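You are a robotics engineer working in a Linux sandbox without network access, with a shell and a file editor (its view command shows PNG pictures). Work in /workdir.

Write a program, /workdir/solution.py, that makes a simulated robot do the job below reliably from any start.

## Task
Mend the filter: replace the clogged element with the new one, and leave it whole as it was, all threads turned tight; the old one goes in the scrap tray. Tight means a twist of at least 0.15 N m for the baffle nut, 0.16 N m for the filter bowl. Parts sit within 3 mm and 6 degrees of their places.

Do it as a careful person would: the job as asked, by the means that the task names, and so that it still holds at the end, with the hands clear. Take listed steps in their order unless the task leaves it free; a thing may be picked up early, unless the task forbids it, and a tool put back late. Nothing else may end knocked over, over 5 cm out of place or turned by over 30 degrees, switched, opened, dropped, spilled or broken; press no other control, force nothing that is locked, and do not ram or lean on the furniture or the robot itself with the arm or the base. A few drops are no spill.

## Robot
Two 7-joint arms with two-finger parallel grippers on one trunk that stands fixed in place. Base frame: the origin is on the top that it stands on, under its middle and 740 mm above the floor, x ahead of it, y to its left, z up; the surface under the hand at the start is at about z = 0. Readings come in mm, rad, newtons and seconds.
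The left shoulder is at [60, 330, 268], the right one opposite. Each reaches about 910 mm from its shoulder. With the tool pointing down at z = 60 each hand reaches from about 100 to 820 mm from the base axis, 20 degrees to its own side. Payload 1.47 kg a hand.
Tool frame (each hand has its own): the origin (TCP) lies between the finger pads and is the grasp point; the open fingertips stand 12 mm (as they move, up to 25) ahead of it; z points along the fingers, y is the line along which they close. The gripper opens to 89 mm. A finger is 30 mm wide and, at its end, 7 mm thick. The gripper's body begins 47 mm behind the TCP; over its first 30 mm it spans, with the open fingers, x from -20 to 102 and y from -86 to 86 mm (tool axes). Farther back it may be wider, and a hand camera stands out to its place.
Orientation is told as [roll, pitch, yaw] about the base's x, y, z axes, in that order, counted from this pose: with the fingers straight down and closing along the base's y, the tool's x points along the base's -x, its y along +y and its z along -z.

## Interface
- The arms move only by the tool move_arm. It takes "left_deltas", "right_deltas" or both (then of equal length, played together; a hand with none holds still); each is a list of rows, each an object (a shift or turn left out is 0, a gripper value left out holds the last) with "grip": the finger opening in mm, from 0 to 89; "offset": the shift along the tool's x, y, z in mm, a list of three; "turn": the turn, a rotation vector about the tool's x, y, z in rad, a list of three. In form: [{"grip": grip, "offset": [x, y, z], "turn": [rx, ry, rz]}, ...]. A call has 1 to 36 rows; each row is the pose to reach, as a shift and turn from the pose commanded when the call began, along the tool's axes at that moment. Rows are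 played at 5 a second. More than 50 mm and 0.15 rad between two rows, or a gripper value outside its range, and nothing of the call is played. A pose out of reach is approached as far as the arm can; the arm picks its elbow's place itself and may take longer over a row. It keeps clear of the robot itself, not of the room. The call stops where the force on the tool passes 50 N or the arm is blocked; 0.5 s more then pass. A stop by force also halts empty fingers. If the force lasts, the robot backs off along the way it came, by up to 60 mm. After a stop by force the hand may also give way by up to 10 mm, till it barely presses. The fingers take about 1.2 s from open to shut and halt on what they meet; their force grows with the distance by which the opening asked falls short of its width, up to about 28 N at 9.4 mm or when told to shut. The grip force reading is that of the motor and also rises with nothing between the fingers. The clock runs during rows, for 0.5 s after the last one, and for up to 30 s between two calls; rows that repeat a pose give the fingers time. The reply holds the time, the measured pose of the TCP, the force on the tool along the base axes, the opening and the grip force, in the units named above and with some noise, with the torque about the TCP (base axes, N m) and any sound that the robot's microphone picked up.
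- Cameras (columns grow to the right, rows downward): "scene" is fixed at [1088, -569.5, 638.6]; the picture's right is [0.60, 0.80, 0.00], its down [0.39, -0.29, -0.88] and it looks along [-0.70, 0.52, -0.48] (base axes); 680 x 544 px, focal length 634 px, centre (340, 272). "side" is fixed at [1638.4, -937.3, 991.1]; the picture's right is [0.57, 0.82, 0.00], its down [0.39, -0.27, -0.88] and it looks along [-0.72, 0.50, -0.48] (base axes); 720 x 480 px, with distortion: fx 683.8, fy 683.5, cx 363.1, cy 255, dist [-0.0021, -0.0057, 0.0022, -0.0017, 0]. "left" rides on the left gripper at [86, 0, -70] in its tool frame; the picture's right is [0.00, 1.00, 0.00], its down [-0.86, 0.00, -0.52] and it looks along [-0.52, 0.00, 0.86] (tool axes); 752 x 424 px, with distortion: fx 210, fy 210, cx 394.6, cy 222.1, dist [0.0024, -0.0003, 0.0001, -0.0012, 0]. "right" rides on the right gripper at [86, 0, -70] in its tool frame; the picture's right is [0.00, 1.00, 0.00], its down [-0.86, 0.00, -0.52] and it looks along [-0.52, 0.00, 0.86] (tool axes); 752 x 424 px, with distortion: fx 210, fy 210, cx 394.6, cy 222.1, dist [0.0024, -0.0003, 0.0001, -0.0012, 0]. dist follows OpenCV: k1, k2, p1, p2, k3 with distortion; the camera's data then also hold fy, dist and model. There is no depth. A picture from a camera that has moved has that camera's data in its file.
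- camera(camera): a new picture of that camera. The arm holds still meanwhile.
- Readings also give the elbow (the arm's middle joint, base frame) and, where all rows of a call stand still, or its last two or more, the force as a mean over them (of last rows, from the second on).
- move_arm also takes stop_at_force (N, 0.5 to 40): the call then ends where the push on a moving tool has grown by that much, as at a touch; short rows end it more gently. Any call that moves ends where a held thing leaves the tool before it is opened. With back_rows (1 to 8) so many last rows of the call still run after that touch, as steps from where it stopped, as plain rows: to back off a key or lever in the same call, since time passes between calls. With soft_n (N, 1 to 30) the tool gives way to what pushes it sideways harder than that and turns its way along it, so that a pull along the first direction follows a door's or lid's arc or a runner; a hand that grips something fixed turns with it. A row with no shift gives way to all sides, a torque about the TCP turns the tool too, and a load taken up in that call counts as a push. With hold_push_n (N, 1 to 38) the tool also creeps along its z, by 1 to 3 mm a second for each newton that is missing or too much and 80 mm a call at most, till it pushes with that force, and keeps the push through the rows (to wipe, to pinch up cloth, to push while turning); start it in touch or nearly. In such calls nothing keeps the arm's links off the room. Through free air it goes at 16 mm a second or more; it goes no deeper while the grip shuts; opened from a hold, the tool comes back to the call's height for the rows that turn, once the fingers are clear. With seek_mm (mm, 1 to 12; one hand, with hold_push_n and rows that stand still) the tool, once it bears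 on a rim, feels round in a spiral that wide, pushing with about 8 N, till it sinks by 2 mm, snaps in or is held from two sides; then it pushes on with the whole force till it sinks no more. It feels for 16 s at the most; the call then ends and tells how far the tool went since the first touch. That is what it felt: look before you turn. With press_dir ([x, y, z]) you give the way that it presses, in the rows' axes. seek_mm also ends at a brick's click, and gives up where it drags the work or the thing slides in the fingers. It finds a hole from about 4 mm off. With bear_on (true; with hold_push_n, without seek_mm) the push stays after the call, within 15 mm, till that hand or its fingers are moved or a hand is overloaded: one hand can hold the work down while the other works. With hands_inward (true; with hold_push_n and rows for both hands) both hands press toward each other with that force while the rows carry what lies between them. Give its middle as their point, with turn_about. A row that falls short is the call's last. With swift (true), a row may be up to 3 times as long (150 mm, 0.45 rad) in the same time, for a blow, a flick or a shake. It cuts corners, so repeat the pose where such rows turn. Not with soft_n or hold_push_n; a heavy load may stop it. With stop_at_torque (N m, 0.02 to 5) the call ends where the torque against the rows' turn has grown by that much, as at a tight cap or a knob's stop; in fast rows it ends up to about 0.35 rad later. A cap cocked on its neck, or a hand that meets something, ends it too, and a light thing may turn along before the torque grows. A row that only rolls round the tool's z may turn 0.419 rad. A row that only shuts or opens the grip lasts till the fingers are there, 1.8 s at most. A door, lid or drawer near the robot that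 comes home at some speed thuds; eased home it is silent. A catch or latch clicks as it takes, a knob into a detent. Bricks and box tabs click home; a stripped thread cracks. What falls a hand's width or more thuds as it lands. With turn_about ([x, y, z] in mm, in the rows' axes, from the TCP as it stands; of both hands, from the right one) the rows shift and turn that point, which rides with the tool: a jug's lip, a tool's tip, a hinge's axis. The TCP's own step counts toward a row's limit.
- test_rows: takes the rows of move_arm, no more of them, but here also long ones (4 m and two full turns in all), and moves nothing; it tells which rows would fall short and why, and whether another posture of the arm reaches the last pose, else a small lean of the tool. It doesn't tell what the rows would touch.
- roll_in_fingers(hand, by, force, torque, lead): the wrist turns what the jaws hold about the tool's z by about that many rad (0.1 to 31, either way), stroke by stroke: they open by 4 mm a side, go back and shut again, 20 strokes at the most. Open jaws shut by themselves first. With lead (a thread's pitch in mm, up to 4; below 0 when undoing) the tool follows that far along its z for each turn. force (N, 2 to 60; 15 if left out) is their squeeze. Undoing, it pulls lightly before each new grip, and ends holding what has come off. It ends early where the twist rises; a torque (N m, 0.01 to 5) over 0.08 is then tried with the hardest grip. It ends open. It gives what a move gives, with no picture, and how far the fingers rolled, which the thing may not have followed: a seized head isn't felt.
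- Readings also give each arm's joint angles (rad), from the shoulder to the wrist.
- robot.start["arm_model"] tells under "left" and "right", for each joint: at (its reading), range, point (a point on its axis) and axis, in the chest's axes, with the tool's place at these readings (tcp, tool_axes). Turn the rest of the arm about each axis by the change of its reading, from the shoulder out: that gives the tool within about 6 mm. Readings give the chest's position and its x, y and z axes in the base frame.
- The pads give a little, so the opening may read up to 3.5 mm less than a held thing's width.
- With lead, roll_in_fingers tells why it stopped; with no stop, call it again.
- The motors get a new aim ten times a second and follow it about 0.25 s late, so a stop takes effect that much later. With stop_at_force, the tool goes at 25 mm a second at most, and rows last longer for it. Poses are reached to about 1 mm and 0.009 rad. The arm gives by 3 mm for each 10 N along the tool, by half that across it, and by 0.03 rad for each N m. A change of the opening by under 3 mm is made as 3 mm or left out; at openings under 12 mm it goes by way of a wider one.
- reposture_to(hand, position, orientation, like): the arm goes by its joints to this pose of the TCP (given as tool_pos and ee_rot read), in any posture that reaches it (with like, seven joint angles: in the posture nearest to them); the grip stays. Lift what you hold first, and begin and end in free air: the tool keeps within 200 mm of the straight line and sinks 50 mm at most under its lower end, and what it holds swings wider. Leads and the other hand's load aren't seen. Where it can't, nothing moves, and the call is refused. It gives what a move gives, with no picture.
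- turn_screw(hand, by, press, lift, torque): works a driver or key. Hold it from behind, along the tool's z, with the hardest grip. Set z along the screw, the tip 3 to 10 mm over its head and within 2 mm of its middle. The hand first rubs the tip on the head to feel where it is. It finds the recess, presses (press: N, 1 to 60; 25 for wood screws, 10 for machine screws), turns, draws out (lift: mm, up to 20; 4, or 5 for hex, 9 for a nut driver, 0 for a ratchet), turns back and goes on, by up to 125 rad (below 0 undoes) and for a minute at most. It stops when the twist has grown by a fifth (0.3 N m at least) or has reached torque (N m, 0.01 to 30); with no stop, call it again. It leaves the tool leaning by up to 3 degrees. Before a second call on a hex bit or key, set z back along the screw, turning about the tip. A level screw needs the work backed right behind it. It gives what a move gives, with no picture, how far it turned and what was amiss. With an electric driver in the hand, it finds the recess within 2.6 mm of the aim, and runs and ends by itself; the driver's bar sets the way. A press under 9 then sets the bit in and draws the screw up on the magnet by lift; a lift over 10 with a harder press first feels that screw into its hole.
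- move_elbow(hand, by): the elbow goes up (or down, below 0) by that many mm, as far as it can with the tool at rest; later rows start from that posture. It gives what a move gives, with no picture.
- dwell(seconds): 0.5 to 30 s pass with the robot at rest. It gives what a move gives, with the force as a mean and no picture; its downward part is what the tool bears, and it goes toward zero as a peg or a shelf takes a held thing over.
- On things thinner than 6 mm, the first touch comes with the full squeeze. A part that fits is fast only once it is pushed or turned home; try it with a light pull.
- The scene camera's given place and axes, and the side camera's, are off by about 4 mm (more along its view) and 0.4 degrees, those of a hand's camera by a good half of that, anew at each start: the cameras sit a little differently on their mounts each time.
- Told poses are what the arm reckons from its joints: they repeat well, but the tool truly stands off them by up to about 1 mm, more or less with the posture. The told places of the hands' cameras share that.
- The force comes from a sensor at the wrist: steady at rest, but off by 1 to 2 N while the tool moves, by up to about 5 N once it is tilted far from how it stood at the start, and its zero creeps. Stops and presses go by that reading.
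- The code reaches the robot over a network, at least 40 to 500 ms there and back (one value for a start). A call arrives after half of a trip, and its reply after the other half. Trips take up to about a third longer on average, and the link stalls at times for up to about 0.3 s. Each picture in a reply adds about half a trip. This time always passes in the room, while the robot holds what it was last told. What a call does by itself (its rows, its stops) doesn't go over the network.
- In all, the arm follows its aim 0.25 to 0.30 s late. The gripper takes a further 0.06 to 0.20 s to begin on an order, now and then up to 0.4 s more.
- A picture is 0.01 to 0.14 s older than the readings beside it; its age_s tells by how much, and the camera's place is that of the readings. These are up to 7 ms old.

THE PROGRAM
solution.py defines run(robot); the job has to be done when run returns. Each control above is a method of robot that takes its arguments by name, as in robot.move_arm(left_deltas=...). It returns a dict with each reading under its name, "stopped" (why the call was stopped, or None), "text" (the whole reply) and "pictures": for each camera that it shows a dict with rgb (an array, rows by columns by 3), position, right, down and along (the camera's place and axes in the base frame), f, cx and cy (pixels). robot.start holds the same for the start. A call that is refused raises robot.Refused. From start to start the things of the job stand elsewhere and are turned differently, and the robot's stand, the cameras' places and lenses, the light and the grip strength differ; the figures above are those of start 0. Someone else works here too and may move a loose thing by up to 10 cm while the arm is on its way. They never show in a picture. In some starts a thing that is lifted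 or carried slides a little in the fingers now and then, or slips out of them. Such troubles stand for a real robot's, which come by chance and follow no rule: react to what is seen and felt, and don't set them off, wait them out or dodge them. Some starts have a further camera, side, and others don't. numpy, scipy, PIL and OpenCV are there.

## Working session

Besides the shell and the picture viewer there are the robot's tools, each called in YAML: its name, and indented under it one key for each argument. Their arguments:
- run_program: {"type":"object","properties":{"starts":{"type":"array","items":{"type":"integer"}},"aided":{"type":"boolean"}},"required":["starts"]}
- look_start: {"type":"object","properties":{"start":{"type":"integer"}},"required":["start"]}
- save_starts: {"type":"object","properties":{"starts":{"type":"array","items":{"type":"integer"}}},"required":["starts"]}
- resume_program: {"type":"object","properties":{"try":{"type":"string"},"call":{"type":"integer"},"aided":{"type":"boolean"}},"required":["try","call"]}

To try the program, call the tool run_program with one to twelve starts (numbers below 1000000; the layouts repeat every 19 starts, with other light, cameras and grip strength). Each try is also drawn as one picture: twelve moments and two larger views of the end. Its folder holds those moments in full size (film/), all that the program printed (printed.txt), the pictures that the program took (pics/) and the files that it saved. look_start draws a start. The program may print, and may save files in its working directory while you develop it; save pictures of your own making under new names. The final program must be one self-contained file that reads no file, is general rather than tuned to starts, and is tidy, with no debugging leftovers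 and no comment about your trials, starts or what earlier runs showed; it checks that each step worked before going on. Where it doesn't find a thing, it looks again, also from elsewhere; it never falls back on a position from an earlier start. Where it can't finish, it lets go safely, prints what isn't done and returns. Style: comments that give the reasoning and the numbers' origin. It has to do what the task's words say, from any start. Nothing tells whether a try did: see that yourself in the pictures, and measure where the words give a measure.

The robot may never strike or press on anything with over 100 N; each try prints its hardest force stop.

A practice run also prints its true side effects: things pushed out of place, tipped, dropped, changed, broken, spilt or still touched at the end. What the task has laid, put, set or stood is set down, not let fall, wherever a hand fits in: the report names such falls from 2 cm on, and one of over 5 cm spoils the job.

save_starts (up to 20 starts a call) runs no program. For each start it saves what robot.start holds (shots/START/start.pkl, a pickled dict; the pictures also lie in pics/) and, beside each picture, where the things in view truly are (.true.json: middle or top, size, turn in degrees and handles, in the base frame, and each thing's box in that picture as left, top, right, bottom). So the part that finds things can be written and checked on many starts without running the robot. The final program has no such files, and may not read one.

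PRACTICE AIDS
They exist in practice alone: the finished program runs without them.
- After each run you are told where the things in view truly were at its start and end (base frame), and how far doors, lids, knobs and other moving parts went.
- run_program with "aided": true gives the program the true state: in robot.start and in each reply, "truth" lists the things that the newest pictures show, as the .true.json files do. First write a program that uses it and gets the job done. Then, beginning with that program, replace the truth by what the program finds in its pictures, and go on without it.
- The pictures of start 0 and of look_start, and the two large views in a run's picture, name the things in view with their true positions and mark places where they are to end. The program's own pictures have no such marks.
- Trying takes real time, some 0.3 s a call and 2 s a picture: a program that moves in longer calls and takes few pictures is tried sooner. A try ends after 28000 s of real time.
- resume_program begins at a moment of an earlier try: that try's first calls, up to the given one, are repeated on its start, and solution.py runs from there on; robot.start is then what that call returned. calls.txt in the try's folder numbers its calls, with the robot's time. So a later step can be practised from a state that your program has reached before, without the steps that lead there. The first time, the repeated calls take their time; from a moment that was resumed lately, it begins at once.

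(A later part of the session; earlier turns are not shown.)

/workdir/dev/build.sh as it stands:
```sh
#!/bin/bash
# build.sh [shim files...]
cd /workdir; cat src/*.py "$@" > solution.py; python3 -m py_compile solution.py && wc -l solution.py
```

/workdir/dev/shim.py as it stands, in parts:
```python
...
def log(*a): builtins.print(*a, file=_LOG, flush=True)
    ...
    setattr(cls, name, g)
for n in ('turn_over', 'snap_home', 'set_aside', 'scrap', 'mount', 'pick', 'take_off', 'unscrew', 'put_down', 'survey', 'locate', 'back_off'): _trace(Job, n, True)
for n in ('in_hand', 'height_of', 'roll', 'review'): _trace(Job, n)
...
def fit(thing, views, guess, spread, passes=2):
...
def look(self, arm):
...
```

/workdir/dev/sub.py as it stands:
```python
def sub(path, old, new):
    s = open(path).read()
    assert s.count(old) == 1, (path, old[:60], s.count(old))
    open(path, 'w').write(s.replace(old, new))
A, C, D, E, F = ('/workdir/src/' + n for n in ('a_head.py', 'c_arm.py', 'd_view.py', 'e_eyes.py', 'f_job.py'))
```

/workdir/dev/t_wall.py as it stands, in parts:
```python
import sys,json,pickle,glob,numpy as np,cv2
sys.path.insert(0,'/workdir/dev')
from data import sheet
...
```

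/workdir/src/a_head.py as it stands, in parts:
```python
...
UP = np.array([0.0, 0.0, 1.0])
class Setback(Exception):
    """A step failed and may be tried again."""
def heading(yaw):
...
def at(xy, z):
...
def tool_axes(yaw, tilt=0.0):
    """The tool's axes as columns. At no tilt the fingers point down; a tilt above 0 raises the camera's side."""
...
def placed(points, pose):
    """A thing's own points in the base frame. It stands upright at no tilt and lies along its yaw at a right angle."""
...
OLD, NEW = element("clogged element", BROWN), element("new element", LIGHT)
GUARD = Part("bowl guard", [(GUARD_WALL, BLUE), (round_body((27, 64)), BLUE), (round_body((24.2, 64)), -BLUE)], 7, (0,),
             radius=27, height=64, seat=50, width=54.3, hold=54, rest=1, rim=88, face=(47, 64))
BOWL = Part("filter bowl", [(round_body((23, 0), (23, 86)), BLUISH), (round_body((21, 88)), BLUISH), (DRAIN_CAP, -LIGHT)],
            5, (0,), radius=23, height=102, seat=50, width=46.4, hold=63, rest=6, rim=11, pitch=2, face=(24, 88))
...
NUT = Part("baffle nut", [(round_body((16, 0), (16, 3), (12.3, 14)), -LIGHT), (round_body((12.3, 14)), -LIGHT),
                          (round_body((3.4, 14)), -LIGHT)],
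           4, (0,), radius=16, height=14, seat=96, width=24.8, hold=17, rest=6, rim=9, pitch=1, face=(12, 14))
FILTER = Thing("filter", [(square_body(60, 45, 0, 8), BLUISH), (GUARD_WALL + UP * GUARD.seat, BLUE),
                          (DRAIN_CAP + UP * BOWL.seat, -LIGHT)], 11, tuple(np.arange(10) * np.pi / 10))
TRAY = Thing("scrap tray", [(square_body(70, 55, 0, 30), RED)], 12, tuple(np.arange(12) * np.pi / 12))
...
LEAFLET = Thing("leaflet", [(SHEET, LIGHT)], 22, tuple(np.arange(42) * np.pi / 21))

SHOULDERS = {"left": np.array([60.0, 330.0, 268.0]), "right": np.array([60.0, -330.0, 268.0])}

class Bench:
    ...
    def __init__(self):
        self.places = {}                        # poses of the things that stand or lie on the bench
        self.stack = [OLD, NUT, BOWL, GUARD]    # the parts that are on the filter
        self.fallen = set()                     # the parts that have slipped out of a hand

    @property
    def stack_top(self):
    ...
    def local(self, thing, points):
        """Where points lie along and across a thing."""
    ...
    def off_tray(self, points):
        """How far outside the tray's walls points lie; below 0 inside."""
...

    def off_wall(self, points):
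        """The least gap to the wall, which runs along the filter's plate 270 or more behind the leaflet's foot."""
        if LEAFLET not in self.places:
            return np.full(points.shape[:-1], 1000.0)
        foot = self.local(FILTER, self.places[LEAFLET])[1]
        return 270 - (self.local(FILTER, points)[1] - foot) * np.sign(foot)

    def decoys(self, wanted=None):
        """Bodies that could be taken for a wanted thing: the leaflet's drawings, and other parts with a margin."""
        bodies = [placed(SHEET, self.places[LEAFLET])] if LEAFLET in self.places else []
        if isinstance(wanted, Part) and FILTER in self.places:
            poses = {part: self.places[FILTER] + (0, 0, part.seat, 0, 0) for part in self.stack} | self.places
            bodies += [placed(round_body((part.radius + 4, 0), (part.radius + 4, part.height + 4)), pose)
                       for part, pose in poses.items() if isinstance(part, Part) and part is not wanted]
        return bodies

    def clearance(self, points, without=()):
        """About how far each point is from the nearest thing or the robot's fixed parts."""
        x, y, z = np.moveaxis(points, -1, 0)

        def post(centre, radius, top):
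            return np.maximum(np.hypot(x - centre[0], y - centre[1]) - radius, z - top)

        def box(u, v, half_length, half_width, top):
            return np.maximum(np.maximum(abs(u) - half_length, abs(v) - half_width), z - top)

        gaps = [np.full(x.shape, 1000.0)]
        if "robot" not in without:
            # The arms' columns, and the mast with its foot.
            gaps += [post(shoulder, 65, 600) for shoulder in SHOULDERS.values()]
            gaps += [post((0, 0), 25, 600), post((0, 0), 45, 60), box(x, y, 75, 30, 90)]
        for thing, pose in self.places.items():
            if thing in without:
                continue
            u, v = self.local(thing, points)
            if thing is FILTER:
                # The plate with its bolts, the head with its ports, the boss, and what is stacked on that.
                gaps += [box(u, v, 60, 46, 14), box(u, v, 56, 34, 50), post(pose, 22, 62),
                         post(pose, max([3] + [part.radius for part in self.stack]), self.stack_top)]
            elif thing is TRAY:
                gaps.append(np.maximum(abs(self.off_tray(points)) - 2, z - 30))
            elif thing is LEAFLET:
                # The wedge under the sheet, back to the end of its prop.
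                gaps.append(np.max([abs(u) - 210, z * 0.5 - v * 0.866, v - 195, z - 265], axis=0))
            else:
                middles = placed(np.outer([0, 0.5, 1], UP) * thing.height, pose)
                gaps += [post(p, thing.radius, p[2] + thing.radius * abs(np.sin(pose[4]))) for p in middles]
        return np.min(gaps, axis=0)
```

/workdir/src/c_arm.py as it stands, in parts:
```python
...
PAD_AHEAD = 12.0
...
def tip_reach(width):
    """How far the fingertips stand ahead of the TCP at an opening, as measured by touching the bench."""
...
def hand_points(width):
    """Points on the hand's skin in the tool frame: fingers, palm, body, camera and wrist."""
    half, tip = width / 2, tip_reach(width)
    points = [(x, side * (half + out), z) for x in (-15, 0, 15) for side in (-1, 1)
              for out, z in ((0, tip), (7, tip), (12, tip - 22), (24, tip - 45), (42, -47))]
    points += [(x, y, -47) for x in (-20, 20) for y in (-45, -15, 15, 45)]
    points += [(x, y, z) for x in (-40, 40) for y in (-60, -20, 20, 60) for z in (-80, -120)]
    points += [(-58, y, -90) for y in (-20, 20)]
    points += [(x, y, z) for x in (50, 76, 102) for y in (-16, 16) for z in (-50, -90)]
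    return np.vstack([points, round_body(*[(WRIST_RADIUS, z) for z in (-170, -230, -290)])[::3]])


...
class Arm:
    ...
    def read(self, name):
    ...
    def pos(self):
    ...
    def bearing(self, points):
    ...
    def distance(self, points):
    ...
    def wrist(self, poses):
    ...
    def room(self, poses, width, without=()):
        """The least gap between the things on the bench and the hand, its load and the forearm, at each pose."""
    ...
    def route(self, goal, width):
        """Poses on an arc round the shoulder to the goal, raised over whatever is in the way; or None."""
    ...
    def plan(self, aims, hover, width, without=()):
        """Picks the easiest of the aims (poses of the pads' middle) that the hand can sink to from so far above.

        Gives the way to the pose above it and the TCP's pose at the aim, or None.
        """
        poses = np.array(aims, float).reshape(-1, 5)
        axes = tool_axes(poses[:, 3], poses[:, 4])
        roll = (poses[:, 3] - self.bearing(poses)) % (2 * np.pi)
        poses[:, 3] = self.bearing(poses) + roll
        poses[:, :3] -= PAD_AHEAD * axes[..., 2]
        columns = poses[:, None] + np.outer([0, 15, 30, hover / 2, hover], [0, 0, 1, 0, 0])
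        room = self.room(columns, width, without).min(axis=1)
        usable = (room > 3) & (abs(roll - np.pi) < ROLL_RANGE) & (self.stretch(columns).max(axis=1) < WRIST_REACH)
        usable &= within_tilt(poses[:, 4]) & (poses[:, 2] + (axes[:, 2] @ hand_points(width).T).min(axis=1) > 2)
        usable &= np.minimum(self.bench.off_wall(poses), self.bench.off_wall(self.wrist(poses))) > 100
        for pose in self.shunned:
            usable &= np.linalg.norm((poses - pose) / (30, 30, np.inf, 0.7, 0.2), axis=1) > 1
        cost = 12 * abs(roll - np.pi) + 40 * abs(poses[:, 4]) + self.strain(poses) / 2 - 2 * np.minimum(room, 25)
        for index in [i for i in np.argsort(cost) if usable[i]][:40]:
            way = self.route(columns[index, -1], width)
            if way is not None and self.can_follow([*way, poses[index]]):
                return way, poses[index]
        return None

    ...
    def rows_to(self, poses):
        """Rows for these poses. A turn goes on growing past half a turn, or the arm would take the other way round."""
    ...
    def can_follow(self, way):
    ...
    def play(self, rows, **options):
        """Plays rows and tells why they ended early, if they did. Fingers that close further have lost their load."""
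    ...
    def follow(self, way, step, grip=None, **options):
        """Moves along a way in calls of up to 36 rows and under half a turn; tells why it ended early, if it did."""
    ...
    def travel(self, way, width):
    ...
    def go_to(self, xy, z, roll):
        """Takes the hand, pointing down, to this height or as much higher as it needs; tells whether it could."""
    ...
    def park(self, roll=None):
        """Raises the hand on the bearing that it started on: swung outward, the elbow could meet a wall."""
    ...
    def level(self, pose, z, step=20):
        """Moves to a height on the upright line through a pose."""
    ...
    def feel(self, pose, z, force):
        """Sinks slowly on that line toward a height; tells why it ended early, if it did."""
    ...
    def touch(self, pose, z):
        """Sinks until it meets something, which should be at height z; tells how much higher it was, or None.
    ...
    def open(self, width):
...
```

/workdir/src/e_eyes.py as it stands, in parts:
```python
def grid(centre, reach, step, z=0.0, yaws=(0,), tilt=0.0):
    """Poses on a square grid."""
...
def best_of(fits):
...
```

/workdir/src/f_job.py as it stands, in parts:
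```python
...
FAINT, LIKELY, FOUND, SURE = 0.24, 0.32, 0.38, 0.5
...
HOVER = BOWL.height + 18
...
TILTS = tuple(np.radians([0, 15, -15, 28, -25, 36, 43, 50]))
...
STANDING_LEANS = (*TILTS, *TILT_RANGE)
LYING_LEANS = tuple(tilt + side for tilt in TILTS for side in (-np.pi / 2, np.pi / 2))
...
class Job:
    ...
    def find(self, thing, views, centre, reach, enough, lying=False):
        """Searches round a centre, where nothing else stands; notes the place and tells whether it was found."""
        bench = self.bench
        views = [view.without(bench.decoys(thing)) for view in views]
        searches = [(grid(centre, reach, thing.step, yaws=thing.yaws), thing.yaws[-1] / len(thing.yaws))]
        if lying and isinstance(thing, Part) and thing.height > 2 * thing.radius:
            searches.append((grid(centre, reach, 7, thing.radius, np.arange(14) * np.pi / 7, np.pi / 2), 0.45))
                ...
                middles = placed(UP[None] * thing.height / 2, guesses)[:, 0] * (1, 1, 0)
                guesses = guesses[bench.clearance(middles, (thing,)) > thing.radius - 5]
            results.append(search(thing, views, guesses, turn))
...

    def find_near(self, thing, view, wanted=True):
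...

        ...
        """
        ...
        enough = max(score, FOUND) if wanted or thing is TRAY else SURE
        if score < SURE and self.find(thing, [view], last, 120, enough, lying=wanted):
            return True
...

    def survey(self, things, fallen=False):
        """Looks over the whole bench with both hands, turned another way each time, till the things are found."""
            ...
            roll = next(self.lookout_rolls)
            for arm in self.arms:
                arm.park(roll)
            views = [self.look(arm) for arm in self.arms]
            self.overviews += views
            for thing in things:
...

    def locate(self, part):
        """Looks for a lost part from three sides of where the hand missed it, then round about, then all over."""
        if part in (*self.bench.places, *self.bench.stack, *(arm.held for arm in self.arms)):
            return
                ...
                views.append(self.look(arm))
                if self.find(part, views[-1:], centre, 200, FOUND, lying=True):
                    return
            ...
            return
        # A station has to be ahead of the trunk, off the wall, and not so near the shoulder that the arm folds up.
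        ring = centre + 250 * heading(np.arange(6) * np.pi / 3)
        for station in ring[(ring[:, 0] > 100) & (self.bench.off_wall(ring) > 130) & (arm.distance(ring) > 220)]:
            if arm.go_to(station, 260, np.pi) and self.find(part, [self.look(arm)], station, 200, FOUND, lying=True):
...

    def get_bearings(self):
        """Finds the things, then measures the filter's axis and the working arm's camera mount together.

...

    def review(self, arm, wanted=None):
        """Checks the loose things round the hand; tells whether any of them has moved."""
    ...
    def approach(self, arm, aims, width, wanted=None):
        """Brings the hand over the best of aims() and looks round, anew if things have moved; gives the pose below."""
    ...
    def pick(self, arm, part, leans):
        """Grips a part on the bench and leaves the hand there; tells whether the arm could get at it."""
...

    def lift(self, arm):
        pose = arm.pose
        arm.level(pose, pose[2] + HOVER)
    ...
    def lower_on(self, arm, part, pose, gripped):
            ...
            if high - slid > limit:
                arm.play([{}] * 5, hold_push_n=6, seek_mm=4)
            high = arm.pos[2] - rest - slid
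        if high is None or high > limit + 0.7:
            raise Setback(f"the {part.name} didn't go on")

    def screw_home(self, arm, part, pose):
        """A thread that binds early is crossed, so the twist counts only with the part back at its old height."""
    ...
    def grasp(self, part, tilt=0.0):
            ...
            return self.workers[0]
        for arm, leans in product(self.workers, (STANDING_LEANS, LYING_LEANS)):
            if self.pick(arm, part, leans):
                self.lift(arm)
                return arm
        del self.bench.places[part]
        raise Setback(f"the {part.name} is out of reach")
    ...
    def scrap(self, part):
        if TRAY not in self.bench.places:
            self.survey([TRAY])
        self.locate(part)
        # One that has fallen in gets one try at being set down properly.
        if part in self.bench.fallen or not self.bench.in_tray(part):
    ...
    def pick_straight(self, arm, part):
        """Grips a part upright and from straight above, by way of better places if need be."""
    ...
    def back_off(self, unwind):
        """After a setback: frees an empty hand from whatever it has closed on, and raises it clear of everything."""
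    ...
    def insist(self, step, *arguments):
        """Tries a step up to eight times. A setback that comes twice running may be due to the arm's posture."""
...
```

View /workdir/pics/m.png

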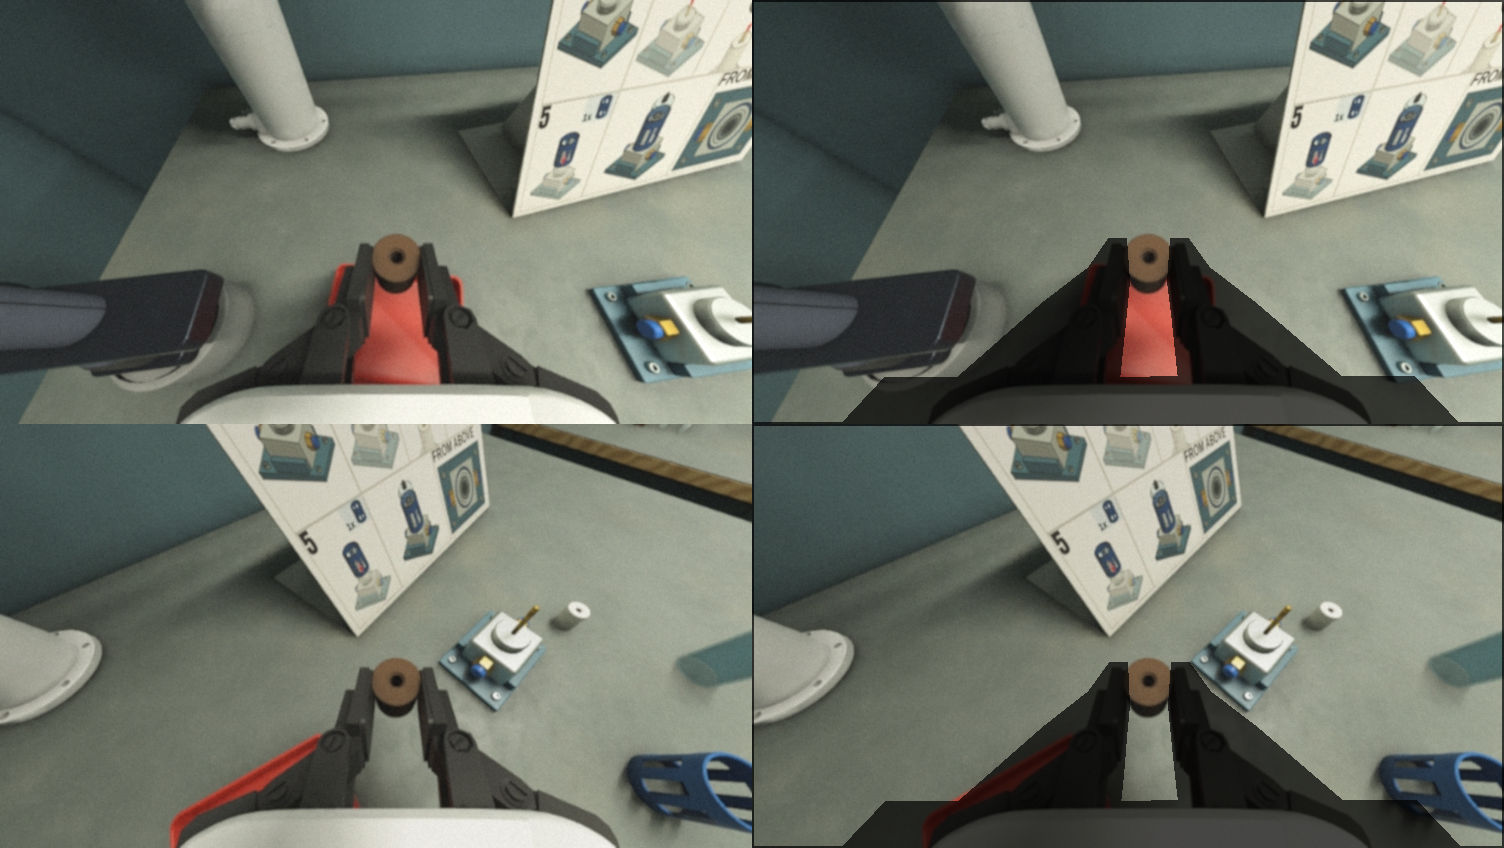

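```bash
cd /workdir && python3 - <<'EOF'
import sys; sys.path.insert(0,'/workdir/dev')
from sub import *
# bench extent and wall
sub(A, '''SHOULDERS = {''', '''# The filter is bolted to the bench, which reaches this far from it: along its plate, to the front, and back to a wall.
BENCH_ENDS, BENCH_FRONT, WALL = 650.0, 335.0, 550.0

SHOULDERS = {''')
sub(A, '''        self.fallen = set()                     # the parts that have slipped out of a hand
''', '''        self.fallen = set()                     # the parts that have slipped out of a hand
        self.back = 0                           # on which side across the filter the wall is: 1 or -1, once known
''')
s=open(A).read()
a,b=s.index("    def off_wall("), s.index("    def decoys(")
s=s[:a]+'''    def on_top(self, points):
        """Whether points lie over the bench, as far as that is known."""
        if not self.back:
            return np.full(points.shape[:-1], True)
        u, v = self.local(FILTER, points)
        return (abs(u) < BENCH_ENDS) & (self.back * v > -BENCH_FRONT) & (self.back * v < WALL)

'''+s[b:]
open(A,'w').write(s)
sub(A, "from the nearest thing or the robot's fixed parts", "from the nearest thing, the wall or the robot's fixed parts")
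sub(A, '''                # The plate with its bolts, the head with its ports, the boss, and what is stacked on that.
                gaps += [box(u, v, 60, 46, 14), box(u, v, 56, 34, 50), post(pose, 22, 62),
                         post(pose, max([3] + [part.radius for part in self.stack]), self.stack_top)]
''', '''                # The plate with its bolts, the head with its ports, the boss, and what is stacked on that. The bare
                # stud counts as thick, or it would fit between the points that stand for the hand.
                gaps += [box(u, v, 60, 46, 14), box(u, v, 56, 34, 50), post(pose, 22, 62), WALL - self.back * v,
                         post(pose, max([10] + [part.radius for part in self.stack]), self.stack_top)]
''')
sub(C, "        usable &= np.minimum(self.bench.off_wall(poses), self.bench.off_wall(self.wrist(poses))) > 100\n", "")
sub(C, '''    points += [(x, y, -47) for x in (-20, 20) for y in (-45, -15, 15, 45)]
    points += [(x, y, z) for x in (-40, 40) for y in (-60, -20, 20, 60) for z in (-80, -120)]
    points += [(-58, y, -90) for y in (-20, 20)]
    points += [(x, y, z) for x in (50, 76, 102) for y in (-16, 16) for z in (-50, -90)]
''', '''    points += product((-20, 0, 20), range(-45, 46, 15), [-47])
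    points += product((-40, 40), range(-60, 61, 20), (-80, -120))
    points += product([-58], (-20, 0, 20), [-90])
    points += product(range(34, 103, 17), (-16, 0, 16), (-50, -90))
''')
sub(F, "guesses = guesses[bench.clearance(middles, (thing,)) > thing.radius - 5]",
       "guesses = guesses[bench.on_top(middles) & (bench.clearance(middles, (thing,)) > thing.radius - 5)]")
sub(F, '''            for arm in self.arms:
                arm.park(roll)
            views''', '''            for arm in self.arms:
                with suppress(Setback):
                    arm.park(roll)
            views''')
sub(F, '''        # A station has to be ahead of the trunk, off the wall, and not so near the shoulder that the arm folds up.
''', '''        # A station has to be ahead of the trunk, and not so near the shoulder that the arm folds up.
''')
sub(F, "ring[(ring[:, 0] > 100) & (self.bench.off_wall(ring) > 130) & (arm.distance(ring) > 220)]",
       "ring[self.bench.on_top(ring) & (ring[:, 0] > 100) & (arm.distance(ring) > 220)]")
s=open(F).read()
a,b=s.index("    def locate("), s.index("    def get_bearings(")
body=s[a:b].replace("def locate(self, part)","def locate(self, thing)").replace("lost part","lost thing").replace("if part in","if thing in").replace("self.find(part,","self.find(thing,").replace("[part]","[thing]")
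s=s[:a]+body+s[b:]
a,b=s.index("    def get_bearings("), s.index("    def review(")
s=s[:a]+'''    def calibrate(self, arm):
        """Measures the filter's axis and the arm's camera mount together; tells whether they match well.

        The camera is told only to about 2.5 mm and 0.25 degrees. That error turns with the hand and the filter doesn't,
        so views from four sides and two heights tell them apart.
        """
        rough = self.bench.places[FILTER]
        stations = [(3.2, 245), (4.3, 180), (2.1, 195), (1.0, 260)]
        views = [self.look(arm) for roll, z in stations if arm.go_to(rough, z, roll)]
        # The plate's edges are faint, so each of its turns is tried.
        guess, _ = best_of(fit(FILTER, views[:2], (*rough[:3], yaw, 0), (6, 6, 0, 0.16)) for yaw in FILTER.yaws)
        values, score = fit(FILTER, views, guess, (3, 3, 0, 0.05, 0, 2, 2, 3, 0.004, 0.004, 0.004), passes=4)
        if len(views) < 3 or score < SURE:
            return False
        self.bench.places[FILTER], arm.mount = values[:5], values[5:]
        return True

    def get_bearings(self):
        bench = self.bench
        self.survey([LEAFLET, FILTER, TRAY, NEW])
        arm, other = sorted(self.arms, key=lambda arm: arm.distance(bench.places[FILTER]))
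        if not self.calibrate(arm):
            del bench.places[FILTER]
            raise Setback("can't make out the filter from near by")
        self.workers = [arm]
        if LEAFLET in bench.places:
            # The leaflet stands toward the wall. An arm needs 330 between its shoulder and the wall for its elbow.
            bench.back = np.sign(bench.local(FILTER, bench.places[LEAFLET])[1])
            if WALL - bench.back * bench.local(FILTER, other.shoulder)[1] > 330:
                self.workers.append(other)

'''+s[b:]
open(F,'w').write(s)

# lower_on
sub(F, '''                arm.play([{}] * 5, hold_push_n=6, seek_mm=4)
            high = arm.pos[2] - rest - slid
''', '''                arm.play([{}] * 5, hold_push_n=6, seek_mm=4)
                # Feeling its way takes it 80 down at the most, which is less than the guard has to go.
                if arm.pos[2] - rest - slid > limit:
                    arm.touch(arm.pose, rest + slid)
            high = arm.pos[2] - rest - slid
''')

# drag and grasp
sub(F, '''    def lift(self, arm):
''', '''    def drag(self, arm, part):
        """Lays the shut fingertips on a part and draws it toward open bench; tells whether the arm could get at it.

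        They move along their width of 30, so that a rolling part stays under them.
        """
        place = self.bench.places[part]
        middle = placed(UP[None] * part.height / 2, place)[0]
        yaws = np.arange(16) * np.pi / 8
        gaps = [self.bench.clearance(at(middle, 0) + far * heading(yaws), (part,)) for far in (15, 30, 60)]
        yaw = yaws[np.argmax(np.sum(gaps, axis=0))]
        # The end of the fingers, tilted or not, touches the part at its own middle.
        tips = [(turn, tilt, tool_axes(turn, tilt)[:, 2]) for turn in (yaw, yaw + np.pi) for tilt in TILTS]
        reach = tip_reach(0) - PAD_AHEAD + (part.radius if place[4] else part.height / 2)
        aims = [(*(middle - reach * along), turn, tilt) for turn, tilt, along in tips]
        pose = self.approach(arm, lambda: aims, 0, part)
        if pose is None:
            return False
        arm.level(pose, pose[2] + 15, 30)
        arm.feel(pose, pose[2] - 8, 3)
        arm.follow([arm.pose + (*(26 * heading(yaw)), 0, 0)], 4, hold_push_n=4)
        arm.level(arm.pose, pose[2] + HOVER)
        self.bench.places[part] = place + (*(15 * heading(yaw)), 0, 0)
        self.review(arm, part)
        return True

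    def lift(self, arm):
''')
sub(F, '''        for arm, leans in product(self.workers, (STANDING_LEANS, LYING_LEANS)):
            if self.pick(arm, part, leans):
                self.lift(arm)
                return arm
''', '''        # The clogged element may as well lie in the tray.
        choices = (LYING_LEANS, STANDING_LEANS) if part is OLD else (STANDING_LEANS, LYING_LEANS)
        for _ in range(3):
            for arm, leans in product(self.workers, choices):
                if self.pick(arm, part, leans):
                    self.lift(arm)
                    return arm
            if not any(self.drag(arm, part) for arm in self.workers):
                break
''')
sub(F, '''        if TRAY not in self.bench.places:
            self.survey([TRAY])
        self.locate(part)
''', '''        self.locate(TRAY)
        self.locate(part)
''')
sub('dev/shim.py', "'pick', 'take_off', 'unscrew',", "'pick', 'drag', 'take_off', 'unscrew',")
EOF
dev/build.sh dev/shim.py; awk 'length>120{print FILENAME":"FNR}' src/*.py; grep -n "SLIDE\|def in_hand" -r src | head; sed -n 1,12p runs/033_start132/calls.txt; grep -n "DROPPED" -B3 runs/033_start132/log.txt | cut -c1-150
```

```text
1378 solution.py
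src/a_head.py:127
src/c_arm.py:99
src/c_arm.py:212
src/f_job.py:324
src/f_job.py:164:    def in_hand(self, arm, guess, spread):
1 0.1 s test_rows
2 2.9 s move_arm
3 3.0 s test_rows
4 5.8 s move_arm
5 5.9 s camera
6 6.2 s camera
7 10.5 s test_rows
8 15.2 s move_arm
9 15.4 s camera
10 15.8 s test_rows
11 19.4 s move_arm
12 19.6 s camera
168->> put_down right _ scrap tray
169--- plan _ 120 37.6 -> [284.64, 227.88, 39.0, 4.02, 0.0] cpu 0.0
170-  484.2 r move [232.5, 56.7, 159.8] roll=3.02 t=-0.00 w=0.0 F=[0.4, -0.1, 0.1] J=[1.1, 0.0, 0.0] 
171:DROPPED clogged element from [215.   6. 161.] to ([208.0, 91.0, 13.0], 90)
```

```bash
cd /workdir && cat > dev/exp_stress.py <<'EOF'


# repeated forced drops toward obstacles
def print(*a): log(*a)
def _run(robot):
    job = Job(robot); bench = job.bench
    rng = np.random.default_rng(int(robot.start['left_tool_pos'][0] * 10 + robot.start['right_tool_pos'][2] * 1000) + SEED)
    job.insist(job.get_bearings)
    parts = list(PARTS)
    for p in (GUARD, BOWL, NUT, OLD):
        if p in parts: job.insist(job.set_aside, p)
    def truth(part):
        for cam in ('scene', job.workers[0].side):
            t = [t for t in robot.camera(camera=cam).get('truth', []) if t['name'] == part.name]
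            if t: return np.array(t[0]['centre'], float), t[0]['tilt']
        return None, None
    res = []
    for k in range(ROUNDS):
        if not parts: break
        part = parts[k % len(parts)]
        try:
            def take():
                job.pick_straight(job.workers[0], part); job.lift(job.workers[0])
            job.insist(take)
        except Setback as e:
            res.append(f'{part.name[-5:]} FAILpick'); parts.remove(part); continue
        arm = job.workers[0]
        spots = grid(bench.places[FILTER], 260, 10)[:, :3]
        gap = bench.clearance(spots) - part.radius
        spots = spots[(gap > GAP[0]) & (gap < GAP[1]) & (arm.distance(spots) > 230) & (arm.distance(spots) < 650) & (spots[:, 0] > 120) & (bench.off_tray(spots) > 0) & bench.on_top(spots)]
        for _ in range(60):
            p = spots[rng.integers(len(spots))]
            ways = heading(np.arange(16) * np.pi / 8); w = ways[np.argmin(bench.clearance(p + 15 * ways))]
            start = np.array([*(p - 40 * w)[:2], HEIGHT + part.hold + 12, 0, 0]); start[3] = arm.bearing(start) + np.pi
            if arm.room(np.array([start + (*(d * w), 0, 0) for d in (0, 30, 60)]), part.width).min() < 10: continue
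            way = arm.route(start, part.width)
            if way is not None and arm.can_follow(way): break
        try:
            arm.travel(way, part.width)
            rows = arm.rows_to([start + (*(d * w), 0, 0) for d in (15, 30, 45, 60, 60, 60)]); rows[0]['grip'] = part.width + 10
            arm.play(rows + [dict(rows[-1], grip=0)] * 4)
        except Setback: pass
        robot.dwell(seconds=3)
        c, tilt = truth(part)
        tag = f"{part.name[-5:]} " + (f"t{tilt} z{c[2]:.0f} gap{bench.clearance(at(c, 0)[None])[0] - part.radius:.0f}" if c is not None else '?')
        log('DROPPED', tag, c); t0 = job.link.reading['time_s']; n0 = dict(COUNT)
        try:
            job.back_off(False); job.insist(job.set_aside, part)
            c, tilt = truth(part); ok = f'ok t{tilt}'
        except Setback as e:
            ok = 'FAIL ' + str(e)[-18:]; parts.remove(part)
            with suppress(Setback): job.back_off(False)
        res.append(f"{tag} {ok} " + ' '.join(f'{n}{COUNT[n] - n0[n]}' for n in COUNT if COUNT[n] > n0[n])); log('RESULT', res[-1])
    builtins.print('; '.join(res))
    job.insist(job.withdraw)
COUNT = dict(drag=0, back_off=0, survey=0)
def _count(name):
    f = getattr(Job, name)
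    def g(self, *a, **k): COUNT[name] += 1; return f(self, *a, **k)
    setattr(Job, name, g)
for n in COUNT: _count(n)
PARTS, ROUNDS, SEED, GAP, HEIGHT = [GUARD, NEW], 6, 0, (25, 60), 100
EOF
dev/build.sh dev/shim.py dev/exp_stress.py
```

```text
1440 solution.py
```

run_program:
  starts: [0,1,2,3,6,13]
  aided: true

```text
start 0: the program ran to its end; ended at 1172 s after 611 calls; force stops 0; side effects: filter guard on the floor; picture: runs/034_start0/film.png
truly, at the start (base frame, mm): new element middle [647.0, -44.0, 17.0], turned 54.0 degrees; baffle nut middle [500.0, -57.0, 103.0], turned 0.0 degrees; filter bowl middle [500.0, -57.0, 101.0], turned 0.0 degrees; bowl guard middle [500.0, -57.0, 82.0], turned 0.0 degrees; clogged element middle [500.0, -57.0, 79.0], turned 0.0 degrees; filter scrap top [199.0, -135.0, 4.0], turned 12.0 degrees; leaflet middle [623.0, 190.0, 133.0], turned -4.0 degrees; scrap tray middle [199.0, -135.0, 15.0], turned 12.0 degrees
truly, at the end (base frame, mm): new element middle [500.0, -258.0, 17.0], turned 46.0 degrees; baffle nut middle [500.0, -57.0, 103.0], turned 0.0 degrees; filter bowl middle [500.0, -57.0, 101.0], turned 0.0 degrees; bowl guard middle [947.0, -1888.0, -713.0], turned 133.0 degrees; clogged element middle [500.0, -57.0, 79.0], turned 0.0 degrees; filter scrap top [199.0, -135.0, 4.0], turned 12.0 degrees
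guard t90 z27 gap53 ok tNone back_off1; ement ? ok tNone back_off1; guard t90 z-713 gap973 FAIL ind the bowl guard back_off9 survey8; ement t0 z17 gap65 ok t0 back_off1; ement t0 z17 gap20 ok t0 back_off1; ement t0 z17 gap70 ok t0 back_off1

start 1: the program ran to its end; ended at 1395 s after 970 calls; force stops 0; side effects: none; picture: runs/034_start1/film.png
truly, at the start (base frame, mm): new element middle [429.0, -139.0, 17.0], turned 120.0 degrees; baffle nut middle [207.0, -76.0, 103.0], turned -45.0 degrees; filter bowl middle [207.0, -76.0, 101.0], turned -45.0 degrees; bowl guard middle [207.0, -76.0, 82.0], turned -45.0 degrees; clogged element middle [207.0, -76.0, 79.0], turned -45.0 degrees; filter scrap top [85.0, 149.0, 4.0], turned -34.0 degrees; leaflet middle [490.0, 75.0, 133.0], turned -60.0 degrees
truly, at the end (base frame, mm): new element middle [433.0, -254.0, 13.0], turned -78.0 degrees; baffle nut middle [207.0, -76.0, 103.0], turned -45.0 degrees; filter bowl middle [207.0, -76.0, 101.0], turned -45.0 degrees; bowl guard middle [408.0, -135.0, 32.0], turned -137.0 degrees; clogged element middle [207.0, -76.0, 79.0], turned -45.0 degrees; filter scrap top [86.0, 150.0, 4.0], turned -34.0 degrees
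guard t90 z27 gap81 ok tNone back_off1; ement ? ok tNone back_off1; guard t90 z27 gap91 ok t0 back_off1; ement t90 z13 gap-1 ok t90 drag6 back_off8; guard t90 z27 gap34 ok t0 back_off1; ement FAILpick

start 2: the program ran to its end; ended at 547 s after 315 calls; force stops 0; side effects: none; picture: runs/034_start2/film.png
truly, at the start (base frame, mm): new element middle [496.0, 158.0, 17.0], turned -33.0 degrees; baffle nut middle [600.0, 57.0, 103.0], turned 180.0 degrees; filter bowl middle [600.0, 57.0, 101.0], turned 180.0 degrees; bowl guard middle [600.0, 57.0, 82.0], turned 180.0 degrees; clogged element middle [600.0, 57.0, 79.0], turned 180.0 degrees; filter scrap top [767.0, 48.0, 4.0], turned -174.0 degrees
truly, at the end (base frame, mm): 
guard t0 z32 gap32 ok t0 back_off1; ement t0 z17 gap16 ok t0 back_off1; guard t90 z27 gap135 ok tNone back_off1; ement ? ok tNone back_off2; guard t180 z32 gap87 ok tNone back_off1; ement ? ok tNone back_off1

start 3: the program ran to its end; ended at 449 s after 282 calls; force stops 0; side effects: none; picture: runs/034_start3/film.png
truly, at the start (base frame, mm): new element middle [369.0, -247.0, 17.0], turned -152.0 degrees; baffle nut middle [172.0, -182.0, 103.0], turned -45.0 degrees; filter bowl middle [172.0, -182.0, 101.0], turned -45.0 degrees; bowl guard middle [172.0, -182.0, 82.0], turned -45.0 degrees; clogged element middle [172.0, -182.0, 79.0], turned -45.0 degrees; filter scrap top [108.0, 106.0, 4.0], turned -74.0 degrees; leaflet middle [474.0, 41.0, 133.0], turned -48.0 degrees
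truly, at the end (base frame, mm): 
guard t90 z27 gap-2 ok t0 drag1 back_off1; ement t0 z17 gap83 ok t0 back_off1; guard t180 z32 gap11 ok t180 back_off1; ement t0 z17 gap55 ok t0 back_off1; guard t180 z32 gap74 ok tNone back_off1; ement ? ok tNone back_off1

start 6: the program ran to its end; ended at 1254 s after 856 calls; force stops 0; side effects: none; picture: runs/034_start6/film.png
truly, at the start (base frame, mm): new element middle [128.0, -91.0, 17.0], turned 119.0 degrees; baffle nut middle [193.0, -150.0, 103.0], turned -90.0 degrees; filter bowl middle [193.0, -150.0, 101.0], turned -90.0 degrees; bowl guard middle [193.0, -150.0, 82.0], turned -90.0 degrees; clogged element middle [193.0, -150.0, 79.0], turned -90.0 degrees; filter scrap top [192.0, 142.0, 4.0], turned -113.0 degrees; leaflet middle [590.0, -84.0, 133.0], turned -80.0 degrees
truly, at the end (base frame, mm): new element middle [353.0, -50.0, 17.0], turned -98.0 degrees; baffle nut middle [193.0, -150.0, 103.0], turned -90.0 degrees; filter bowl middle [193.0, -150.0, 101.0], turned -90.0 degrees; bowl guard middle [414.0, -181.0, 27.0], turned 113.0 degrees; clogged element middle [193.0, -150.0, 79.0], turned -90.0 degrees; filter scrap top [192.0, 142.0, 4.0], turned -113.0 degrees
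guard t90 z27 gap147 ok t0 back_off1; ement t0 z17 gap52 ok t0 back_off1; guard t90 z27 gap-2 ok t90 drag2 back_off1; ement t180 z17 gap58 ok tNone back_off1; guard FAILpick; ement t0 z17 gap98 ok t0 back_off1

start 13: the program ran to its end; ended at 1262 s after 860 calls; force stops 0; side effects: none; picture: runs/034_start13/film.png
truly, at the start (base frame, mm): new element middle [457.0, -343.0, 17.0], turned 13.0 degrees; baffle nut middle [207.0, -217.0, 103.0], turned -45.0 degrees; filter bowl middle [207.0, -217.0, 101.0], turned -45.0 degrees; bowl guard middle [207.0, -217.0, 82.0], turned -45.0 degrees; clogged element middle [207.0, -217.0, 79.0], turned -45.0 degrees; filter scrap top [104.0, 102.0, 4.0], turned -67.0 degrees; leaflet middle [511.0, -69.0, 133.0], turned -32.0 degrees
truly, at the end (base frame, mm): new element middle [402.0, -421.0, 13.0], turned 130.0 degrees; baffle nut middle [207.0, -217.0, 103.0], turned -45.0 degrees; filter bowl middle [207.0, -217.0, 101.0], turned -45.0 degrees; bowl guard middle [428.0, -295.0, 32.0], turned 36.0 degrees; clogged element middle [207.0, -217.0, 79.0], turned -45.0 degrees; filter scrap top [104.0, 102.0, 4.0], turned -67.0 degrees
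guard t90 z27 gap101 ok t180 back_off1; ement t0 z17 gap42 ok t0 back_off1; guard t90 z27 gap-14 ok t90 drag3 back_off2 survey1; ement t90 z13 gap22 ok t90 drag1 back_off1; guard t90 z27 gap53 ok t0 back_off1; ement t90 z13 gap44 ok t90 back_off1
```

```bash
cd /workdir && ls && wc -l src/*.py && cat dev/build.sh && cat src/a_head.py
```

```text
__pycache__
dev
pics
runs
shots
solution.py
src
start0
  222 src/a_head.py
  311 src/c_arm.py
   78 src/d_view.py
  120 src/e_eyes.py
  573 src/f_job.py
 1304 total
#!/bin/bash
# build.sh [shim files...]
cd /workdir; cat src/*.py "$@" > solution.py; python3 -m py_compile solution.py && wc -l solution.py
"""Changes the element of an air filter.

The guard, the bowl and the baffle nut come off and are stood on the bench, the clogged element goes in the scrap
tray, and the new element and the three parts go on in the opposite order. Things are found by matching their outlines
in the hand cameras' pictures. Each step is checked by grip width, touch, twist, sound or sight, and is done again
from where the part then is if the check fails.

Lengths are in mm, angles in rad and forces in N. A pose is (x, y, z, yaw, tilt) in the base frame.
"""
from contextlib import suppress
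from copy import copy
from dataclasses import dataclass
from itertools import cycle, product

import cv2
import numpy as np
from scipy.spatial.transform import Rotation

UP = np.array([0.0, 0.0, 1.0])


class Setback(Exception):
    """A step failed and may be tried again."""


def heading(yaw):
    return np.stack([np.cos(yaw), np.sin(yaw), np.zeros_like(yaw, float)], axis=-1)


def at(xy, z):
    return np.array([xy[0], xy[1], z], float)


def unit(vectors):
    return vectors / np.linalg.norm(vectors, axis=-1, keepdims=True)


def wrap(angle):
    return (angle + np.pi) % (2 * np.pi) - np.pi


def tool_axes(yaw, tilt=0.0):
    """The tool's axes as columns. At no tilt the fingers point down; a tilt above 0 raises the camera's side."""
    ahead, lean = heading(yaw), np.asarray(tilt)[..., None]
    return np.stack([UP * np.sin(lean) - ahead * np.cos(lean), heading(yaw + np.pi / 2),
                     -UP * np.cos(lean) - ahead * np.sin(lean)], axis=-1)


def placed(points, pose):
    """A thing's own points in the base frame. It stands upright at no tilt and lies along its yaw at a right angle."""
    pose = np.asarray(pose, float)
    axes = tool_axes(pose[..., 3], pose[..., 4]) * (-1, 1, -1)
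    return points @ np.swapaxes(axes, -1, -2) + pose[..., None, :3]


def round_body(*circles):
    """Points on circles, each given as (radius, height)."""
    return np.vstack([heading(np.arange(24) * np.pi / 12) * radius + UP * height for radius, height in circles])


def square_body(half_length, half_width, *heights):
    """Points on a rectangle at each of these heights."""
    rim = [(u, v) for u in np.linspace(-1, 1, 5) for v in np.linspace(-1, 1, 5) if max(abs(u), abs(v)) == 1]
    return np.array([(u * half_length, v * half_width, z) for z in heights for u, v in rim])


# ---------------------------------------------------------------------------------------------------------------------
# The things. Their sizes were measured with the cameras, the fingers' opening and the fingertips' touch.
# ---------------------------------------------------------------------------------------------------------------------

# How a patch differs from what lies round it, as weights on log red, green and blue. The divisor is the least
# difference that such a patch shows against the grey bench, so a true edge gives 1 or more.
LIGHT = np.array([1, 1, 1]) / 0.6
BLUE = np.array([-1, 0, 1]) / 0.25
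BLUISH = np.array([-1, 0, 1]) / 0.07
RED = np.array([1, -1, 0]) / 0.4
BROWN = np.array([-1, 8, -7]) / 0.4     # against the red tray as well


@dataclass(frozen=True, eq=False)
class Thing:
    name: str
    patches: list   # convex bodies, each as (points, colour), whose outlines show in a picture
    step: float     # spacing of the guesses in a search, small against the thing
    yaws: tuple     # the turns that look different

    def shown(self, tilt):
        """The patches worth matching. The flat ends of a lying thing are seen edge on, if at all."""
        return [patch for patch in self.patches if not tilt or np.ptp(patch[0][:, 2]) > 0]


@dataclass(frozen=True, eq=False)
class Part(Thing):
    radius: float
    height: float
    seat: float         # z of its foot when it is home on the filter
    width: float        # the fingers' opening when they hold it
    hold: float         # height of the pads' middle over its foot
    rest: float = 0     # how far over its seat it rests before it is turned or pushed home
    rim: float = 43     # how far over its seat it meets the filter if it is off centre
    pitch: float = 0    # of its thread
    face: tuple = ()    # (opening, height over its foot) of a flat face that both fingertips can touch from above

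    @property
    def give(self):
        """How far it may slide down in the fingers and still be held."""
        return max(20, self.height / 3)

    def lying_hold(self, tilt):
        """Height of the pads' middle when it lies. The fingertips reach 13.5 farther and 15 to each side."""
        return max(self.radius, 3.5 + 13.5 * np.cos(tilt) + 15 * abs(np.sin(tilt)))


GUARD_WALL = round_body((27, 0), (27, 64))
DRAIN_CAP = round_body((7, 88), (7, 96), (2.5, 102))
STUD_TOP, TRAY_FLOOR = 105.0, 4.0


def element(name, colour):
    patches = [(round_body((13, 0), (13, 34)), colour), (round_body((13, 34)), colour), (round_body((3, 33)), -LIGHT)]
    return Part(name, patches, 4, (0,), radius=13, height=34, seat=62, width=25.6, hold=23)


OLD, NEW = element("clogged element", BROWN), element("new element", LIGHT)
GUARD = Part("bowl guard", [(GUARD_WALL, BLUE), (round_body((27, 64)), BLUE), (round_body((24.2, 64)), -BLUE)], 7, (0,),
             radius=27, height=64, seat=50, width=54.3, hold=54, rest=1, rim=88, face=(47, 64))
BOWL = Part("filter bowl", [(round_body((23, 0), (23, 86)), BLUISH), (round_body((21, 88)), BLUISH), (DRAIN_CAP, -LIGHT)],
            5, (0,), radius=23, height=102, seat=50, width=46.4, hold=63, rest=6, rim=11, pitch=2, face=(24, 88))
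# The nut is held by its knob, with the fingertips just over the flange.
NUT = Part("baffle nut", [(round_body((16, 0), (16, 3), (12.3, 14)), -LIGHT), (round_body((12.3, 14)), -LIGHT),
                          (round_body((3.4, 14)), -LIGHT)],
           4, (0,), radius=16, height=14, seat=96, width=24.8, hold=17, rest=6, rim=9, pitch=1, face=(12, 14))
FILTER = Thing("filter", [(square_body(60, 45, 0, 8), BLUISH), (GUARD_WALL + UP * GUARD.seat, BLUE),
                          (DRAIN_CAP + UP * BOWL.seat, -LIGHT)], 11, tuple(np.arange(10) * np.pi / 10))
TRAY = Thing("scrap tray", [(square_body(70, 55, 0, 30), RED)], 12, tuple(np.arange(12) * np.pi / 12))
# The leaflet is a sheet of 420 x 305 that leans back by 30 degrees; its place is the middle of its lower edge.
SHEET = (square_body(210, 152.5, 0) + (0, 152.5, 0)) @ Rotation.from_euler("x", -np.pi / 3).as_matrix()
LEAFLET = Thing("leaflet", [(SHEET, LIGHT)], 22, tuple(np.arange(42) * np.pi / 21))

# The filter is bolted to the bench, which reaches this far from it: along its plate, to the front, and back to a wall.
BENCH_ENDS, BENCH_FRONT, WALL = 650.0, 335.0, 550.0

SHOULDERS = {"left": np.array([60.0, 330.0, 268.0]), "right": np.array([60.0, -330.0, 268.0])}


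class Bench:
    """What is known of where the things are, and how much room they leave."""

    def __init__(self):
        self.places = {}                        # poses of the things that stand or lie on the bench
        self.stack = [OLD, NUT, BOWL, GUARD]    # the parts that are on the filter
        self.fallen = set()                     # the parts that have slipped out of a hand
        self.back = 0                           # on which side across the filter the wall is: 1 or -1, once known

    @property
    def stack_top(self):
        return max([STUD_TOP] + [part.seat + part.height for part in self.stack])

    def local(self, thing, points):
        """Where points lie along and across a thing."""
        pose = self.places[thing]
        return [(points[..., :2] - pose[:2]) @ heading(pose[3] + turn)[:2] for turn in (0, np.pi / 2)]

    def off_tray(self, points):
        """How far outside the tray's walls points lie; below 0 inside."""
        if TRAY not in self.places:
            return np.full(points.shape[:-1], 1000.0)
        u, v = self.local(TRAY, points)
        return np.maximum(abs(u) - 68, abs(v) - 53)

    def in_tray(self, part):
        return part in self.places and self.off_tray(self.places[part]) < 0

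    def on_top(self, points):
        """Whether points lie over the bench, as far as that is known."""
        if not self.back:
            return np.full(points.shape[:-1], True)
        u, v = self.local(FILTER, points)
        return (abs(u) < BENCH_ENDS) & (self.back * v > -BENCH_FRONT) & (self.back * v < WALL)

    def decoys(self, wanted=None):
        """Bodies that could be taken for a wanted thing: the leaflet's drawings, and other parts with a margin."""
        bodies = [placed(SHEET, self.places[LEAFLET])] if LEAFLET in self.places else []
        if isinstance(wanted, Part) and FILTER in self.places:
            poses = {part: self.places[FILTER] + (0, 0, part.seat, 0, 0) for part in self.stack} | self.places
            bodies += [placed(round_body((part.radius + 4, 0), (part.radius + 4, part.height + 4)), pose)
                       for part, pose in poses.items() if isinstance(part, Part) and part is not wanted]
        return bodies

    def clearance(self, points, without=()):
        """About how far each point is from the nearest thing, the wall or the robot's fixed parts."""
        x, y, z = np.moveaxis(points, -1, 0)

        def post(centre, radius, top):
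            return np.maximum(np.hypot(x - centre[0], y - centre[1]) - radius, z - top)

        def box(u, v, half_length, half_width, top):
            return np.maximum(np.maximum(abs(u) - half_length, abs(v) - half_width), z - top)

        gaps = [np.full(x.shape, 1000.0)]
        if "robot" not in without:
            # The arms' columns, and the mast with its foot.
            gaps += [post(shoulder, 65, 600) for shoulder in SHOULDERS.values()]
            gaps += [post((0, 0), 25, 600), post((0, 0), 45, 60), box(x, y, 75, 30, 90)]
        for thing, pose in self.places.items():
            if thing in without:
                continue
            u, v = self.local(thing, points)
            if thing is FILTER:
                # The plate with its bolts, the head with its ports, the boss, and what is stacked on that. The bare
                # stud counts as thick, or it would fit between the points that stand for the hand.
                gaps += [box(u, v, 60, 46, 14), box(u, v, 56, 34, 50), post(pose, 22, 62), WALL - self.back * v,
                         post(pose, max([10] + [part.radius for part in self.stack]), self.stack_top)]
            elif thing is TRAY:
                gaps.append(np.maximum(abs(self.off_tray(points)) - 2, z - 30))
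            elif thing is LEAFLET:
                # The wedge under the sheet, back to the end of its prop.
                gaps.append(np.max([abs(u) - 210, z * 0.5 - v * 0.866, v - 195, z - 265], axis=0))
            else:
                middles = placed(np.outer([0, 0.5, 1], UP) * thing.height, pose)
                gaps += [post(p, thing.radius, p[2] + thing.radius * abs(np.sin(pose[4]))) for p in middles]
        return np.min(gaps, axis=0)
```

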